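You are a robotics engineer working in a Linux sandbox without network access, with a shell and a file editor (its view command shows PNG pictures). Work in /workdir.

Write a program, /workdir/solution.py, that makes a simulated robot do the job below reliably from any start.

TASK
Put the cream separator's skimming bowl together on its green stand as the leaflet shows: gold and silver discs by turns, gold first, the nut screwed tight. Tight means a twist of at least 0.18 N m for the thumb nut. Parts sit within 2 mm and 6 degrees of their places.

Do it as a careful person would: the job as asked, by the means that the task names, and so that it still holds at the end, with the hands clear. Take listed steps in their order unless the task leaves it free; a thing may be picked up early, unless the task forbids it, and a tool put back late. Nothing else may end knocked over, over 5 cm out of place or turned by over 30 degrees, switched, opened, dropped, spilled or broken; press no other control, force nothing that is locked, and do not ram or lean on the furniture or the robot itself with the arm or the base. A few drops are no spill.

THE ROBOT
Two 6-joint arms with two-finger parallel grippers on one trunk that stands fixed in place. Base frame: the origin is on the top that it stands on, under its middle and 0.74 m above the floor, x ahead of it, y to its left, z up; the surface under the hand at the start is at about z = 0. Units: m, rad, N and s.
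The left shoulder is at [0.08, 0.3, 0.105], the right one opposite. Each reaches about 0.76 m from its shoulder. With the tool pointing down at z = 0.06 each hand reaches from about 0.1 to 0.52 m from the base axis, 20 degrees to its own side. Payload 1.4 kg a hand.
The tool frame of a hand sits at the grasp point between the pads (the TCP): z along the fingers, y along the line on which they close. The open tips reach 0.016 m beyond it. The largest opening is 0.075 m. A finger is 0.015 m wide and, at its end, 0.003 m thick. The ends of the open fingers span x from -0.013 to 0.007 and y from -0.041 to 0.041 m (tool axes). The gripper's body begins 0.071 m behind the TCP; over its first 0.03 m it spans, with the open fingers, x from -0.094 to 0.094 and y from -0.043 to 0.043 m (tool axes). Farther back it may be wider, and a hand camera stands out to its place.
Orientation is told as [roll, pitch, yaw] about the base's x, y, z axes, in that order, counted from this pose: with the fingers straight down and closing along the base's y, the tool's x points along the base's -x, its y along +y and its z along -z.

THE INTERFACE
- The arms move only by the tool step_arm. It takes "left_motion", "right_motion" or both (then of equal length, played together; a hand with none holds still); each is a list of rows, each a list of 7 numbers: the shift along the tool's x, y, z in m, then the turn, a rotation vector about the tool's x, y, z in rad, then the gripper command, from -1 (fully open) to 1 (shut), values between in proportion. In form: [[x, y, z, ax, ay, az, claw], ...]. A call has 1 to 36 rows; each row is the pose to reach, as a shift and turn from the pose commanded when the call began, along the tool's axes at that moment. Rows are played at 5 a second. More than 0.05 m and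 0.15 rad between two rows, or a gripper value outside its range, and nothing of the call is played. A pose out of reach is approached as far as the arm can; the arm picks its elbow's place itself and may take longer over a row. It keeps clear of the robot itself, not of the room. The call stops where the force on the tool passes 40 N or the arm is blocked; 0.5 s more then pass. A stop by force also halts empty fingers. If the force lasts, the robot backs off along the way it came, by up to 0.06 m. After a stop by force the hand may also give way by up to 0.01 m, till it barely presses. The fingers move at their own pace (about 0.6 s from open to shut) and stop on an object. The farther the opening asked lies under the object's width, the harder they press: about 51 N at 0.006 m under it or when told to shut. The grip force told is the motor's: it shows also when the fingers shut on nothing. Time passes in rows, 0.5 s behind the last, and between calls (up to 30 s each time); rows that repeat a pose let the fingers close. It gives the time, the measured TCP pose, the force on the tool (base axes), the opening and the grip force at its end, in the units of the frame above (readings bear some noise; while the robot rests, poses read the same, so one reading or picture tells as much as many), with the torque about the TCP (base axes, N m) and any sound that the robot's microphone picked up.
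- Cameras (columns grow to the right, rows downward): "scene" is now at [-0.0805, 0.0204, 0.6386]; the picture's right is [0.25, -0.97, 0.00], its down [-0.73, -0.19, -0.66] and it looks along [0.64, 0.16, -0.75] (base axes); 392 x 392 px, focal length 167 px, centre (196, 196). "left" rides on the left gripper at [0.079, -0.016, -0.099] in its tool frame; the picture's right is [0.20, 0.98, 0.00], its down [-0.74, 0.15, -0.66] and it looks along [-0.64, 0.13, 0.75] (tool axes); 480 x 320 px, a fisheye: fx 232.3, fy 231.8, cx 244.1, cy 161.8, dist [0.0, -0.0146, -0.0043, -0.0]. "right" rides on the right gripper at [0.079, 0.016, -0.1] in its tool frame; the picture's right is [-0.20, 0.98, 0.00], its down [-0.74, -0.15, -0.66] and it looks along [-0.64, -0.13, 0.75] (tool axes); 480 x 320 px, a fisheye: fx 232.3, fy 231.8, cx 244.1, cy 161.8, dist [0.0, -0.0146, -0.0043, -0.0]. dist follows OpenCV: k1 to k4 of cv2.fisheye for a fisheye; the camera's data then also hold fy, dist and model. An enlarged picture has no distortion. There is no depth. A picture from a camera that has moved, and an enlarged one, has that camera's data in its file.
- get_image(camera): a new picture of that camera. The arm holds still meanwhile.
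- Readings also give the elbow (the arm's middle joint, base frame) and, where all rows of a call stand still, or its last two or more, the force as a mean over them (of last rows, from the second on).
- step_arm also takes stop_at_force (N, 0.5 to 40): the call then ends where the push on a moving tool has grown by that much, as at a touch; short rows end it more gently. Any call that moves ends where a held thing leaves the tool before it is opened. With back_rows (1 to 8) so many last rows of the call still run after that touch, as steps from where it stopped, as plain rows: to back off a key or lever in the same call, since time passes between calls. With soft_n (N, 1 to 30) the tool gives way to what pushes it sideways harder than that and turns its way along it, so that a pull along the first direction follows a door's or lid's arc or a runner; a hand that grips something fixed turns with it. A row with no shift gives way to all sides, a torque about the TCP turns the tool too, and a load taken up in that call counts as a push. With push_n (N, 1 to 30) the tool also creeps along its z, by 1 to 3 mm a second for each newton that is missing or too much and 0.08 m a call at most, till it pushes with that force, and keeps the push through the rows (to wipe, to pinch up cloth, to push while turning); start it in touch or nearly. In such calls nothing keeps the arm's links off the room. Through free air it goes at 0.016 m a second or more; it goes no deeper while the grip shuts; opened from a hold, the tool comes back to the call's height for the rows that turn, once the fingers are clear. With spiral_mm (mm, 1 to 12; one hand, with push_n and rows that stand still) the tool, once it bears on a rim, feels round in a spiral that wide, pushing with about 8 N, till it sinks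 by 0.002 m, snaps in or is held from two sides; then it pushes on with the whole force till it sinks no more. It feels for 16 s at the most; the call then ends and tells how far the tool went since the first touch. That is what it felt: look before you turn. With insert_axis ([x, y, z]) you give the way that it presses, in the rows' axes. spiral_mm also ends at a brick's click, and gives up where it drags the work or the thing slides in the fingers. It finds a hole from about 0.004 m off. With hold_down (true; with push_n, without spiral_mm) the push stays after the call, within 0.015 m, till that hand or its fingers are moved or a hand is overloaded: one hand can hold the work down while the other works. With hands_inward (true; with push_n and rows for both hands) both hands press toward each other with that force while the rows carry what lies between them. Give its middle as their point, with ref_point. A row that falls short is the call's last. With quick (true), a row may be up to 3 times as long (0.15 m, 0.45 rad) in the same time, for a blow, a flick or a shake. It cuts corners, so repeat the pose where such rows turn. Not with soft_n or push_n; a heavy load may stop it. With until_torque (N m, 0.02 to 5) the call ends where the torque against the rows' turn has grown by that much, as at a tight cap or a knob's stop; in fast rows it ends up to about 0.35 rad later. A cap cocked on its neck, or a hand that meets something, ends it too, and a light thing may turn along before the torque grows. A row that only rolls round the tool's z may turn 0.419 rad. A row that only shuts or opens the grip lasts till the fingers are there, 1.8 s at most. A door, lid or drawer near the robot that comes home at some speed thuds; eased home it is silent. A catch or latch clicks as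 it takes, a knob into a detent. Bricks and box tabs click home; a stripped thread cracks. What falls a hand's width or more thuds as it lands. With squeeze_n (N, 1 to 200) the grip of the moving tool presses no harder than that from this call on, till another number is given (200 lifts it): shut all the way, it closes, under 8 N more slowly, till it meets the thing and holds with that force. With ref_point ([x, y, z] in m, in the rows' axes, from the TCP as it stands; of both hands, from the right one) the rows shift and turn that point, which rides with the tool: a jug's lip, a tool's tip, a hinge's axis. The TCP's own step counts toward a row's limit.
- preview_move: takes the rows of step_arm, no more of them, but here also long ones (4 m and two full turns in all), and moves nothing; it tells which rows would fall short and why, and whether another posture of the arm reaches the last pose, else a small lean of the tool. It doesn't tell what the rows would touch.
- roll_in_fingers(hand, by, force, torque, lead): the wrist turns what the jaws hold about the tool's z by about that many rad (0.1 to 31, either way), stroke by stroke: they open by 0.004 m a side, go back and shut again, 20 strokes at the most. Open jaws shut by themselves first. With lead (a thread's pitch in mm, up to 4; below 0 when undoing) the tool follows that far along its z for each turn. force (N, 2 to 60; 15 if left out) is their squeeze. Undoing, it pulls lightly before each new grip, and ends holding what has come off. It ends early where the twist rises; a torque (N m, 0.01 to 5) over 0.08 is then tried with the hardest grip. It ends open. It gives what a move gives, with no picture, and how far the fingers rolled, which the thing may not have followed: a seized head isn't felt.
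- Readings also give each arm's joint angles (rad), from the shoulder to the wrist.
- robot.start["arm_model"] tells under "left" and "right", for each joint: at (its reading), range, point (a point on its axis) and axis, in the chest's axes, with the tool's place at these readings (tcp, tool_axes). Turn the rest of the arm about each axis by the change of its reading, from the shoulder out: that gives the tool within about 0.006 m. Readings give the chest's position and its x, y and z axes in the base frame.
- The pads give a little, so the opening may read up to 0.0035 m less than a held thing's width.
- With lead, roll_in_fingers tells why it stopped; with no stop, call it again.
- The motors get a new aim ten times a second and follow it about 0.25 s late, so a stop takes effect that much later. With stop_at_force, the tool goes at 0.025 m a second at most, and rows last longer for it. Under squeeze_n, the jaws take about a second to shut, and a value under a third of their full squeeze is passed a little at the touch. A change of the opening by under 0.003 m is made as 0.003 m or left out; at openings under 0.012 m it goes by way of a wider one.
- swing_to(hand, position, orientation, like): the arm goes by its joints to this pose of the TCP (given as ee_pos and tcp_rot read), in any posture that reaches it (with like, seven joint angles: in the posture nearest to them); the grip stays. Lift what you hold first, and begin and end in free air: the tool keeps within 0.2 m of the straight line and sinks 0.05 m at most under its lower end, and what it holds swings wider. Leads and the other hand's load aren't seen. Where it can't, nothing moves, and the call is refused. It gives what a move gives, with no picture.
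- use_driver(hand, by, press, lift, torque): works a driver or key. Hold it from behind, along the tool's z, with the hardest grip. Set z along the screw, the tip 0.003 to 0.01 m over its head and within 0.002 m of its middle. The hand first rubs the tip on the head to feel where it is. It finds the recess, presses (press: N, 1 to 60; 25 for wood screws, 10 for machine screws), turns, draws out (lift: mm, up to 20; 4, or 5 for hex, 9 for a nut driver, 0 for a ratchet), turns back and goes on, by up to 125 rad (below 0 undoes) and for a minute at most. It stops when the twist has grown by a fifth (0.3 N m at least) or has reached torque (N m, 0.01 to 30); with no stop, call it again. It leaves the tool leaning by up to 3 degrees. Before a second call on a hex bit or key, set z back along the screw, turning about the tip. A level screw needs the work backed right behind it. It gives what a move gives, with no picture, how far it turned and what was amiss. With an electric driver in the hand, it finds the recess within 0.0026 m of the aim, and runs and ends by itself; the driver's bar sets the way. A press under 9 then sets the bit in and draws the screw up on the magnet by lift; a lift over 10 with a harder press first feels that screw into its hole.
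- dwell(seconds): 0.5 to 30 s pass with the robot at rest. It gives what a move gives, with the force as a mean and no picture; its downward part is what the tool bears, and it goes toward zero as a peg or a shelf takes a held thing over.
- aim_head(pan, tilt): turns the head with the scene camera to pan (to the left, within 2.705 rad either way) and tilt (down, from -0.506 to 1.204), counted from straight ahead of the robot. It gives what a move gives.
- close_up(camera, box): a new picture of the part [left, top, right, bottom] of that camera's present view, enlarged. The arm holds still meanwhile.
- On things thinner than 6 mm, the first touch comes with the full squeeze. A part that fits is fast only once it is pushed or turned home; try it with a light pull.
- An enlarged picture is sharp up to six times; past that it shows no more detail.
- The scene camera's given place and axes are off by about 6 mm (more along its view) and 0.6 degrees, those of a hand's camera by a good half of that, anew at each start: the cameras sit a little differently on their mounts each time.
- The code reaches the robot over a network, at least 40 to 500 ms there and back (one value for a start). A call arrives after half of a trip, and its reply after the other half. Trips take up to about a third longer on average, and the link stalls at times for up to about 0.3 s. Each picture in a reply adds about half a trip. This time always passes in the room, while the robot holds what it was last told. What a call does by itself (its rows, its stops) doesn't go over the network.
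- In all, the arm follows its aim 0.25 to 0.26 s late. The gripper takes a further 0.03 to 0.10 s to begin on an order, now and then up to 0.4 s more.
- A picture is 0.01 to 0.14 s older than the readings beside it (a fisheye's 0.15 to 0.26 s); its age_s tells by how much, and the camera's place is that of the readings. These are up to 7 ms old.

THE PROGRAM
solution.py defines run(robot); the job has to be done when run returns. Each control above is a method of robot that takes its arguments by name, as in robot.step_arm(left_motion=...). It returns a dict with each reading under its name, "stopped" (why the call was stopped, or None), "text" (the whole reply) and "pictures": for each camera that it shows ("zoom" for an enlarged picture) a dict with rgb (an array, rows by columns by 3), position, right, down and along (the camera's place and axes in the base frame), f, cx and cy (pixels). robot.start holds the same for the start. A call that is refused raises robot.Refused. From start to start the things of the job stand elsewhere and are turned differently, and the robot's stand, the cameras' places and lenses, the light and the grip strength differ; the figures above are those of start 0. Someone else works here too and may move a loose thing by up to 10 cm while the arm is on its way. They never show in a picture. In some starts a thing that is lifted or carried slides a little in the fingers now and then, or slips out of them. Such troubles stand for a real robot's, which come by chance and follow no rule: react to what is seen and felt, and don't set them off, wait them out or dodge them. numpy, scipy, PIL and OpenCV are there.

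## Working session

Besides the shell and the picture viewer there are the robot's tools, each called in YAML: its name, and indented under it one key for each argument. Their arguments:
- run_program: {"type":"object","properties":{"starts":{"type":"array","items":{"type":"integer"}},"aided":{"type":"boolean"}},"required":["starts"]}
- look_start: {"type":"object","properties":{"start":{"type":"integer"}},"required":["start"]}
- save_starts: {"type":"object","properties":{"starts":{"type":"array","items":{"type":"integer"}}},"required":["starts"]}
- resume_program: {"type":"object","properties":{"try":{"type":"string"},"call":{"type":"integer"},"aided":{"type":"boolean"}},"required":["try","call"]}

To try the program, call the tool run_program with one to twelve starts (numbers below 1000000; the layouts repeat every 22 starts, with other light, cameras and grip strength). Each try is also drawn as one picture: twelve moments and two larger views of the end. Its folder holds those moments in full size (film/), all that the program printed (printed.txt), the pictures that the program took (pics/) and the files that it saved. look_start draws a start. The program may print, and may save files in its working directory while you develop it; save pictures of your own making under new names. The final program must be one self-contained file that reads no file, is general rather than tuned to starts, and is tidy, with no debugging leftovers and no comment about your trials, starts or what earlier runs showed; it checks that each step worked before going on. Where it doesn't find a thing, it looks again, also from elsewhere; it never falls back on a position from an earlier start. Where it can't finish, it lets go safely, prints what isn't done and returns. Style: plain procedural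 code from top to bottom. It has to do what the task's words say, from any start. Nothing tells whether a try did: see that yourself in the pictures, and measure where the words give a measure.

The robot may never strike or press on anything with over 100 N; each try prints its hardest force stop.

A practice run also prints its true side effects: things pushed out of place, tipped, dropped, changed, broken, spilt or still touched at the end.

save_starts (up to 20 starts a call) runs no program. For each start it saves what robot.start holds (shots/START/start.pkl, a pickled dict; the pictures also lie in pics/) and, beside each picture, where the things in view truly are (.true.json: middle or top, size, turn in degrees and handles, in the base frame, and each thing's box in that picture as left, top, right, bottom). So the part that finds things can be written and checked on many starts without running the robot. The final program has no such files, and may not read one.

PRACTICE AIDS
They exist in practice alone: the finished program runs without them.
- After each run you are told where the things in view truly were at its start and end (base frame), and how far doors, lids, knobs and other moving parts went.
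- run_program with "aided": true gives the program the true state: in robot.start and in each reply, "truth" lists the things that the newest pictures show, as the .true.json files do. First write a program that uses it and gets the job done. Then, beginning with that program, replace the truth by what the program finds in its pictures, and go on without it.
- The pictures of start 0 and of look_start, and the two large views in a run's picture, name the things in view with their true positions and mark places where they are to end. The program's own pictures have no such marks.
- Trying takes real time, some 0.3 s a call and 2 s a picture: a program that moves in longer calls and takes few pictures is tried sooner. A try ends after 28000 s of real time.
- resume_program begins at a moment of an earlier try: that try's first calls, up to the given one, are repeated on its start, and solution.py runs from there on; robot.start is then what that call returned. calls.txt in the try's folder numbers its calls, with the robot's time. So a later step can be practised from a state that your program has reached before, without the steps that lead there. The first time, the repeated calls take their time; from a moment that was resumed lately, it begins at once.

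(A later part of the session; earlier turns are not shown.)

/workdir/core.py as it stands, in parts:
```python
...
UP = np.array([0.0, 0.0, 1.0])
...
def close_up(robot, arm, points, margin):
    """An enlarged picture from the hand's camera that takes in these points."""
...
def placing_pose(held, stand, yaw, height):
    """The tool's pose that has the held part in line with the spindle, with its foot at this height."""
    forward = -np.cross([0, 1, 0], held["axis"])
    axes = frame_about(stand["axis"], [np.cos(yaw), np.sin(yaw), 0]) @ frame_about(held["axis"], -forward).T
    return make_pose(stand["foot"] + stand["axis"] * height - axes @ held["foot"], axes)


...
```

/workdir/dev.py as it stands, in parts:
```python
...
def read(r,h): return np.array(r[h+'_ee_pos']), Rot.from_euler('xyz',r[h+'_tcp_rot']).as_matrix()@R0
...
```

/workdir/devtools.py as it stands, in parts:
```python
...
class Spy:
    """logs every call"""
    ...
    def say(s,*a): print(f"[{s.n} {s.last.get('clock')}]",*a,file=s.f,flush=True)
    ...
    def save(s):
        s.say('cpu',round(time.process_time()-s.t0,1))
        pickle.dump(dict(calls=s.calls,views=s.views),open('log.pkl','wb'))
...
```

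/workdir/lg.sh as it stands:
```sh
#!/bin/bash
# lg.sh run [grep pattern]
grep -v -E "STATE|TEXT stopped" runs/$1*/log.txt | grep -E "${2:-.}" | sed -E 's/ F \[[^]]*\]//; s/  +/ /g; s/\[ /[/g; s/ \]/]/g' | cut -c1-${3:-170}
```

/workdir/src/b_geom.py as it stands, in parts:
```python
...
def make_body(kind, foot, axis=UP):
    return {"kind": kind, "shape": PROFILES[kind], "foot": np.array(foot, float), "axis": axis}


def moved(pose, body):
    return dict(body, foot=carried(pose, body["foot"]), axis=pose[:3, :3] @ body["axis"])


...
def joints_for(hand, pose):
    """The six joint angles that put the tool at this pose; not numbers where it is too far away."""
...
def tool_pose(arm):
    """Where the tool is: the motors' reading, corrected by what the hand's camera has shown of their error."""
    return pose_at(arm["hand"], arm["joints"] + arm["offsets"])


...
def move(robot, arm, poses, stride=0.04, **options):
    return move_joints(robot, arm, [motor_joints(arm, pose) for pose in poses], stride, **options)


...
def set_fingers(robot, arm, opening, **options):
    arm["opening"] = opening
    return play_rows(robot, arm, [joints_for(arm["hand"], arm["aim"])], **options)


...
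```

```bash
cd /workdir && ./lg.sh 014_start12 "." 200 | tail -32; cat runs/014_start12/printed.txt | tail -5; ls runs/014_start12
```

```text
[21 32.0] v6 sight L disc 0.79 d [-0.1 0.6 0.] ax [0. -0.1]
[25 37.8] v7 up L disc 0.71
[26 40.8] RESULT 20 20 3 w 52.2 52.2 51.8 f17 True True tip over foot 1.3 score 0.71 tilt 0.3
[31 46.9] v8 sight L disc 0.81 d [4.4 0.8 -0.5] ax [-0. -0.1]
[33 49.4] v9 sight L disc 0.80 d [-0.4 0. -0.3] ax [0. -0.]
[37 55.1] v10 up L disc 0.69
[38 58.1] RESULT 30 20 3 w 51.1 51.1 51.1 f18 True True tip over foot 0.8 score 0.69 tilt 1.2
[43 64.3] v11 sight L disc 0.80 d [4.3 -3.1 0.2] ax [0.1 -0.]
[45 66.8] v12 sight L disc 0.80 d [0.1 -0.1 -0.] ax [0.1 0.2]
[49 72.7] v13 up L disc 0.80
[50 75.7] RESULT 40 20 3 w 51.1 51.1 51.1 f19 True True tip over foot 1.3 score 0.80 tilt 0.6
[55 82.4] v14 sight L disc 0.78 d [2.5 -2.3 0.1] ax [-0.1 0.2]
[57 84.8] v15 sight L disc 0.76 d [-0.1 0.1 0.3] ax [-0.1 0.2]
[61 92.0] v16 up L disc 0.72
[62 95.0] RESULT 20 6 3 w 51.8 51.8 51.8 f5 True True tip over foot 1.4 score 0.72 tilt 0.3
[67 101.2] v17 sight L disc 0.80 d [2.1 0.8 -0.4] ax [-0.1 0.2]
[69 103.6] v18 sight L disc 0.80 d [-0.1 0.1 -0.1] ax [-0.1 0.2]
[73 113.3] v19 up L disc 0.14
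[74 116.3] RESULT 30 6 3 w 62.5 48.8 0.0 f5 True True tip over foot -2.1 score 0.14 tilt 1.7
[79 127.5] v20 sight L disc 0.46 d [7.2 -8.6 -0.] ax [-5.5 4.9]
[79 127.5] Traceback (most recent call last):
 File "solution.py", line 40, in run
 try: tighten(spy) if 'arm_model' not in robot.start or robot.start.get('clock',1)>0 else flat(spy)
 ~~~~^^^^^
 File "solution.py", line 27, in flat
 settle_at(robot,a,shifted(grip_pose(found,g),UP*.012));found=sight_part(robot,a,S,p,found,.012)
 ~~~~~~~~~^^^^^^^^^
 File "/workdir/core.py", line 608, in grip_pose
 depth = GRIPS[part["kind"]]["band"] - tips
 ~~~~^^^^^^^^
TypeError: 'NoneType' object is not subscriptable
[79 127.5] cpu 2.0
calls.txt
film
film.png
log.pkl
log.txt
pics
printed.txt
solution.py
```

```bash
cd /workdir && python - <<'E'
import pickle
L=pickle.load(open('runs/013_start2/log.pkl','rb'))
c=L['calls'][-1]
print(c[0],c[1]);print(c[2]['text'][:1500])
for o in c[2]['truth']: 
    if o['name'] in('thumb nut','bowl stand','bowl hood'): print(o)
c=L['calls'][-2]
print(c[2].keys())
E
./lg.sh 013_start7 "." 200 | tail -12; grep -h -B8 "left the tool" runs/0*/log.txt | grep -E "PART|down|shut|left the" | cut -c1-200 | head -30
```

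```text
close_up {'camera': 'right', 'box': [176, 0, 296, 164]}
2.32 times; it has an f, cx and cy of its own
{'name': 'bowl stand', 'centre': [0.403, 0.051, 0.061], 'size': [0.15, 0.11, 0.121], 'yaw': 101.0, 'tilt': 0, 'foot_top_z': [0.0, 0.121]}
{'name': 'bowl hood', 'centre': [0.403, 0.05, 0.074], 'size': [0.063, 0.063, 0.067], 'yaw': 77.0, 'tilt': 0, 'foot_top_z': [0.041, 0.108]}
{'name': 'thumb nut', 'centre': [0.403, 0.051, 0.115], 'size': [0.03, 0.03, 0.014], 'yaw': 133.0, 'tilt': 0, 'foot_top_z': [0.108, 0.122]}
dict_keys(['stopped', 'text', 'clock', 'left_ee_pos', 'left_tcp_rot', 'left_contact_force', 'left_wrist_torque', 'left_gripper_width', 'left_gripper_force', 'left_joint angles', 'left_elbow', 'right_ee_pos', 'right_tcp_rot', 'right_contact_force', 'right_wrist_torque', 'right_gripper_width', 'right_gripper_force', 'right_joint angles', 'right_elbow', "right joints allow a turn about the tool's z of", 'chest position', 'chest axes', 'head pan, tilt', 'stopped in row 8 (right hand)', 'truth'])
[186 263.3] PART hood None [0.241 -0.271 0.008] 0 right [9. 35.] (0.014, 0) 1.89
[188 266.1] v64 sight R hood 0.75 d [0.6 0.3 8.] ax [0. 0.5]
[190 267.2] v65 sight R hood 0.73 d [-4.8 -1.1 0.3] ax [0.8 0.4]
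[190 267.2] miss R w74.5 g0 lag [-0.4 0.1 0.] miss [-8.1 -2.3]
[192 268.2] v66 sight R hood 0.74 d [0. -0.1 0.] ax [0.7 0.4]
[192 268.2] miss R w74.5 g0 lag [-0.4 0.1 0.] miss [-8. -2.4]
[194 269.1] v67 sight R hood 0.74 d [-0. 0. 0.] ax [0.6 0.3]
[194 269.1] miss R w74.5 g0 lag [-0.4 0.1 0.] miss [-7.9 -2.3]
[196 270.9] down R w74.5 g0 lag [0. 0. 0.] err [-55. 0.8 -66.8 -16.6 -44.5 -3.8]
[197 274.4] shut R w0.0 g44 lag [-0.3 -1.1 0.1]
[197 274.4] FAILED
[198 275.8] cpu 14.5
[70 79.2] down L w63.9 g0 F [0.3, 1.1, 9.4] lag [ 2.3  3.2 -1.5] err [ 1.1 -0.3 -1.6  3.5  6.   0.1]
[71 79.2] v29 down L disc 0.78
[72 80.9] shut L w52.0 g16 F [0.5, -0.4, 7.8] lag [ 0.9  5.5 -1.4]
[73 80.9] v30 shut L disc 0.78
[74 83.8] STOPPED stopped in row 4 (left hand): the held thing left the tool; the commanded pose is now the measured one
[74 83.8] TEXT stopped in row 4 (left hand): the held thing left the tool; the commanded pose is now the measured one
[16 18.5] down R w75.0 g0 F [2.7, 1.5, 1.5] lag [2.7 0.5 0.1] err [ 4.4  1.2 -0.6 -6.8 16.6 -0.8]
[17 18.5] v4 down R ring 0.79
[18 21.1] shut R w45.0 g2 F [0.9, -0.1, 2.7] lag [ 1.7 -0.  -0. ]
[19 21.1] v5 shut R ring 0.79
[20 24.0] STOPPED stopped in row 5 (right hand): the held thing left the tool; the commanded pose is now the measured one
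[20 24.0] TEXT stopped in row 5 (right hand): the held thing left the tool; the commanded pose is now the measured one
[162 224.3] PART disc silver [ 0.319 -0.122  0.008] 0 left [-78.  20.] (0.0, 0) 1.11
[167 232.6] down L w64.1 g0 F [0.7, -2.2, 1.7] lag [-1.4 -1.9 -4.4] err [-1.8  0.8 -3.1  0.1 -8.4  0.5]
[168 234.1] shut L w52.2 g17 F [3.5, -4.0, 6.6] lag [-0.8 -1.  -5.1]
[169 236.5] STOPPED stopped in row 4 (left hand): the held thing left the tool; the commanded pose is now the measured one
[169 236.5] TEXT stopped in row 4 (left hand): the held thing left the tool; the commanded pose is now the measured one
```

```bash
cd /workdir && cp solution.py tmp/sol014.py && cat > solution.py <<'E'
import sys; sys.path.insert(0,'/workdir')
from devtools import *
import traceback
def tr(robot,arm,tag):
    robot.close_up(camera=arm['hand'],box=[150,20,340,240])
    t={o['name']:o for o in robot.truth};n=t.get('thumb nut',{});s=t.get('bowl stand',{});h=arm['hand']
    robot.say(tag,'nut',n.get('foot_top_z'),n.get('yaw'),'stand',s.get('yaw'),s.get('centre'),'hood',t.get('bowl hood',{}).get('yaw'),'w%.1f g%.0f'%(arm['width']*1e3,arm['force']),'T',robot.last.get(h+'_wrist_torque'),'F',robot.last.get(h+'_contact_force'),'lag',np.round((joints_for(h,arm['aim'])-arm['joints'])*1e3),'yaw%.1f'%np.degrees(np.arctan2(-tool_pose(arm)[0,1],tool_pose(arm)[1,1])))
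def tighten(robot):
    S,arms=pickle.load(open('/workdir/runs/013_start2/state148.pkl','rb'));arm=arms['right'];up=arm['stand']
    held=moved(np.linalg.inv(tool_pose(arm)),make_body('nut',up['foot']+UP*.108));robot.say(held['foot'],held['axis'])
    y=np.arctan2(-tool_pose(arm)[0,1],tool_pose(arm)[1,1]);tr(robot,arm,'begin')
    for sq,n in((12,7),(25,7),(50,8)):
        set_fingers(robot,arm,0.,squeeze_n=sq);tr(robot,arm,f'squeeze {sq}')
        y=np.arctan2(-tool_pose(arm)[0,1],tool_pose(arm)[1,1])
        for k in range(n):
            y-=.045;move(robot,arm,[placing_pose(held,up,y,.108)]);tr(robot,arm,'turn')
def run(robot):
    spy=Spy(robot)
    try: tighten(spy)
    except Exception: spy.say(traceback.format_exc())
    spy.save()
E
```

```text
(no output)
```

resume_program:
  try: "013_start2"
  call: 148
  aided: true

```text
start 2: the program ran to its end; ended at 364 s after 51 calls; force stops 0; side effects: skim nut is still touched; picture: runs/016_start2/film.png
truly, at the start (base frame, m): bowl stand middle [0.403, 0.051, 0.061], turned 101.0 degrees; rubber ring middle [0.287, -0.214, 0.02], turned -90.0 degrees; distributor middle [0.382, -0.214, 0.037], turned -90.0 degrees; studded disc middle [0.249, 0.324, 0.016], turned 110.0 degrees; plain disc middle [0.376, 0.217, 0.026], turned -50.0 degrees; studded disc middle [0.466, 0.217, 0.026], turned -10.0 degrees; plain disc middle [0.286, 0.216, 0.026], turned 30.0 degrees; studded disc middle [0.224, -0.17, 0.013], turned -117.0 degrees; plain disc middle [0.465, 0.307, 0.026], turned 110.0 degrees; studded disc middle [0.375, 0.307, 0.026], turned 150.0 degrees; plain disc middle [0.377, -0.124, 0.026], turned -170.0 degrees; dividing disc middle [0.474, -0.077, 0.022], turned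 -159.0 degrees; bowl hood middle [0.48, -0.293, 0.042], turned 33.0 degrees; thumb nut middle [0.312, -0.273, 0.015], turned 91.0 degrees; disc board middle [0.375, 0.262, 0.019], turned -90.0 degrees; hood board middle [0.377, -0.21, 0.019], turned -90.0 degrees
truly, at the end (base frame, m): bowl stand middle [0.403, 0.051, 0.061], turned 101.0 degrees; rubber ring middle [0.403, 0.051, 0.038], turned -61.0 degrees; distributor middle [0.382, -0.214, 0.037], turned -90.0 degrees; studded disc middle [0.249, 0.324, 0.016], turned 110.0 degrees; plain disc middle [0.376, 0.217, 0.026], turned -50.0 degrees; studded disc middle [0.466, 0.217, 0.026], turned -10.0 degrees; plain disc middle [0.286, 0.216, 0.026], turned 30.0 degrees; studded disc middle [0.224, -0.17, 0.013], turned -117.0 degrees; plain disc middle [0.465, 0.307, 0.026], turned 110.0 degrees; studded disc middle [0.375, 0.307, 0.026], turned 150.0 degrees; plain disc middle [0.377, -0.124, 0.026], turned -170.0 degrees; dividing disc middle [0.474, -0.077, 0.022], turned -159.0 degrees; bowl hood middle [0.402, 0.05, 0.074], turned 75.0 degrees; thumb nut middle [0.403, 0.051, 0.115], turned 124.0 degrees; bowl leaflet middle [0.618, 0.04, 0.133], turned -90.0 degrees; disc board middle [0.375, 0.262, 0.019], turned -90.0 degrees
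```

```bash
cd /workdir && cut -c1-220 runs/016_start2/log.txt
```

```text
[0 332.7] [0.00659962 0.0011717  0.02219386] [-0.50287995 -0.00356206 -0.86434893]
[1 332.7] begin nut [0.108, 0.122] 133.0 stand 101.0 [0.403, 0.051, 0.061] hood 77.0 w29.1 g12 T [0.08, 0.02, -0.05] F [-5.9, -4.4, -0.6] lag [ 0. -2.  2.  1.  1.  5.] yaw53.5
[3 333.8] squeeze 12 nut [0.108, 0.122] 133.0 stand 101.0 [0.403, 0.051, 0.061] hood 77.0 w28.9 g10 T [0.04, -0.03, -0.03] F [-5.4, -4.8, 0.7] lag [ 1. -1.  1. -1.  4. 10.] yaw53.8
[5 335.1] turn nut [0.108, 0.122] 133.0 stand 101.0 [0.403, 0.051, 0.061] hood 77.0 w28.9 g11 T [0.1, -0.05, 0.21] F [-4.8, -4.9, -0.8] lag [  1.  -2.  -0. -16.  24.  45.] yaw53.8
[7 336.4] turn nut [0.108, 0.122] 133.0 stand 101.0 [0.403, 0.051, 0.061] hood 77.0 w29.1 g12 T [-0.04, 0.05, 0.21] F [4.4, 2.7, 3.5] lag [  2.  -6.   7. -21.  26.  47.] yaw51.3
[9 337.7] turn nut [0.108, 0.122] 133.0 stand 101.0 [0.403, 0.051, 0.061] hood 77.0 w29.3 g13 T [-0.05, -0.01, 0.24] F [1.6, -1.3, -0.2] lag [  3.   1.  -4. -11.  32.  48.] yaw48.9
[11 338.9] turn nut [0.108, 0.122] 133.0 stand 101.0 [0.403, 0.051, 0.061] hood 77.0 w29.4 g13 T [-0.07, 0.06, 0.24] F [3.1, 2.1, 1.3] lag [  3.   1.  -3. -11.  29.  47.] yaw46.2
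[13 340.1] turn nut [0.108, 0.122] 133.0 stand 101.0 [0.403, 0.051, 0.061] hood 77.0 w29.4 g14 T [0.07, 0.0, 0.19] F [-4.4, -6.7, -0.3] lag [  2.  -3.   3. -14.  27.  43.] yaw43.4
[15 341.4] turn nut [0.108, 0.122] 133.0 stand 101.0 [0.403, 0.051, 0.061] hood 77.0 w29.4 g14 T [0.06, 0.04, 0.18] F [-2.1, -3.6, -0.3] lag [  2.  -1.   0. -11.  25.  40.] yaw40.6
[17 342.7] turn nut [0.108, 0.122] 133.0 stand 101.0 [0.403, 0.051, 0.061] hood 77.0 w29.4 g14 T [0.06, -0.01, 0.17] F [-5.0, -5.1, -0.5] lag [  2.  -3.   4. -13.  22.  40.] yaw38.0
[19 343.7] squeeze 25 nut [0.108, 0.122] 133.0 stand 101.0 [0.403, 0.051, 0.061] hood 77.0 w29.3 g22 T [0.0, 0.04, 0.12] F [1.9, 0.4, 1.1] lag [ 1.  1. -4. -7. 21. 40.] yaw38.0
[21 344.9] turn nut [0.108, 0.122] 133.0 stand 101.0 [0.403, 0.051, 0.061] hood 77.0 w29.1 g22 T [0.07, -0.02, 0.24] F [-4.4, -4.6, -0.7] lag [ 1.  2. -4. -6. 25. 44.] yaw37.9
[23 346.2] turn nut [0.108, 0.122] 133.0 stand 101.0 [0.403, 0.051, 0.061] hood 76.0 w29.1 g21 T [0.06, -0.04, 0.21] F [-4.7, -7.1, -0.4] lag [ 1.  4. -8. -4. 23. 40.] yaw35.1
[25 347.4] turn nut [0.108, 0.122] 132.0 stand 101.0 [0.403, 0.051, 0.061] hood 76.0 w28.9 g20 T [0.09, 0.02, 0.15] F [-4.2, -6.4, 0.5] lag [ 1.  3. -5. -7. 23. 36.] yaw32.3
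[27 348.7] turn nut [0.108, 0.122] 132.0 stand 101.0 [0.403, 0.051, 0.061] hood 76.0 w28.6 g21 T [0.13, 0.05, 0.11] F [-4.8, -7.2, -1.3] lag [  2.   5. -10.  -2.  24.  35.] yaw29.7
[29 349.9] turn nut [0.108, 0.122] 132.0 stand 101.0 [0.403, 0.051, 0.061] hood 76.0 w28.5 g21 T [0.13, -0.03, 0.22] F [-4.9, -7.2, 0.1] lag [  1.   6. -10.   1.  23.  45.] yaw27.6
[31 351.3] turn nut [0.108, 0.122] 132.0 stand 101.0 [0.403, 0.051, 0.061] hood 76.0 w28.5 g21 T [0.1, 0.01, 0.34] F [-0.4, -2.7, -0.8] lag [ 1.  0.  0. -8. 28. 56.] yaw25.6
[33 352.5] turn nut [0.108, 0.122] 130.0 stand 101.0 [0.403, 0.051, 0.061] hood 76.0 w28.5 g21 T [0.06, 0.0, 0.39] F [-3.8, -5.5, 0.7] lag [  0.   9. -15.   7.  26.  64.] yaw23.5
[35 354.1] squeeze 50 nut [0.108, 0.122] 130.0 stand 101.0 [0.403, 0.051, 0.061] hood 76.0 w28.2 g45 T [-0.09, -0.11, 0.27] F [-5.2, -6.0, -0.3] lag [  1.   7. -13.   4.  25.  61.] yaw23.2
[37 355.3] turn nut [0.108, 0.122] 130.0 stand 101.0 [0.403, 0.051, 0.061] hood 76.0 w28.2 g45 T [0.02, -0.09, 0.18] F [-4.3, -8.0, 0.0] lag [ 1. -1.  1. -9. 20. 47.] yaw23.2
[39 356.5] turn nut [0.108, 0.122] 129.0 stand 101.0 [0.403, 0.051, 0.061] hood 76.0 w28.2 g44 T [0.17, 0.17, 0.51] F [3.0, 1.9, 3.4] lag [ 1.  3. -5. -3. 30. 68.] yaw21.8
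[41 357.8] turn nut [0.108, 0.122] 127.0 stand 101.0 [0.403, 0.051, 0.061] hood 76.0 w28.2 g45 T [0.15, 0.07, 0.61] F [-4.6, -8.2, -1.1] lag [ 3.  3. -5. -0. 35. 79.] yaw19.8
[43 359.0] turn nut [0.108, 0.122] 126.0 stand 101.0 [0.403, 0.051, 0.061] hood 76.0 w28.3 g46 T [0.16, -0.07, 0.58] F [-4.8, -7.3, -0.2] lag [ 3.  3. -5. -0. 29. 86.] yaw17.4
[45 360.4] turn nut [0.108, 0.122] 125.0 stand 101.0 [0.403, 0.051, 0.061] hood 75.0 w28.3 g46 T [0.09, 0.02, 0.75] F [-1.1, -4.0, 0.2] lag [ 1.  2. -2. -1. 33. 95.] yaw15.5
[47 361.7] turn nut [0.108, 0.122] 124.0 stand 101.0 [0.403, 0.051, 0.061] hood 75.0 w28.5 g46 T [0.02, 0.05, 0.74] F [-4.3, -7.3, 0.6] lag [ -1.   9. -15.   9.  26.  98.] yaw13.0
[49 362.9] turn nut [0.108, 0.122] 124.0 stand 101.0 [0.403, 0.051, 0.061] hood 75.0 w28.7 g48 T [-0.02, 0.01, 0.71] F [-4.1, -6.8, 0.2] lag [ 1.  1.  0. -5. 31. 96.] yaw10.3
[51 364.2] turn nut [0.108, 0.122] 124.0 stand 101.0 [0.403, 0.051, 0.061] hood 75.0 w28.9 g48 T [-0.18, 0.09, 0.57] F [2.7, 3.3, 6.0] lag [-1.  0.  2. -6. 26. 88.] yaw7.3
[51 364.2] cpu 0.5
```

```bash
cd /workdir
python - <<'E'
from devtools import *
P={}
for s in(1,2,4,5,6,7,8,9,10,11,12,15):
    L=pickle.load(open(f'runs/013_start{s}/log.pkl','rb'))['views']
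    P[s]=[e for e in L if e['tag']=='pano'][0]
pickle.dump(P,open('tmp/panos.pkl','wb'))
cv2.imwrite('tmp/a.png',np.vstack([cv2.resize(P[s]['view']['rgb'],(1148,378)) for s in(1,5,8,11)])[...,::-1])
E
grep -h "rest\|True\|False" runs/013_start*/log.txt | cut -c1-100 | head -40
```

```text
[2 2.8] left rest True [-3.9 -5.6  0.8]
[4 6.0] right rest False [0. 0. 0.]
[2 2.8] left rest True [-0.4 -1.2  2.6]
[4 6.0] right rest True [10.7 -0.4 -4.5]
[2 2.8] left rest True [2.  1.5 2.2]
[4 5.7] right rest True [-2.2  1.2 -0.8]
[2 2.9] left rest True [ 4.5 -4.5  0.1]
[4 6.5] right rest False [0. 0. 0.]
[2 3.1] left rest True [-0.1 -4.  -1.2]
[4 6.5] right rest True [0.4 2.1 1.8]
[2 2.0] left True [ 3.5 -1.2 -0.1]
[4 5.1] left rest True [ 3.3 -1.3 -0.2]
[6 7.4] right True [-0.4 -0.8 -2.2]
[8 10.5] right rest True [-0.3 -0.8 -2.4]
[2 2.8] left rest True [ 1.9  4.1 -2.3]
[4 5.7] right rest True [ 1.3  1.8 -3.7]
[2 3.0] left rest True [-5.5  5.6  5. ]
[4 6.4] right rest True [ 3.4  1.1 -1.8]
[2 3.0] left rest True [ 0.3 -0.  -1.6]
[4 6.1] right rest False [0. 0. 0.]
[2 2.0] left True [-1.6  3.5  3.6]
[4 4.9] left rest True [-1.6  3.5  3.6]
[6 7.0] right True [-1.2 -1.   2.8]
[8 10.0] right rest True [-1.1 -1.   2.6]
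[2 3.0] left rest True [-2.6 -4.3 -0.9]
[4 6.1] right rest True [-2.   2.9  2.7]
[2 2.9] left rest True [-2.5  0.9 -0.3]
[4 6.8] right rest True [-0.1 -1.3  1.7]
```

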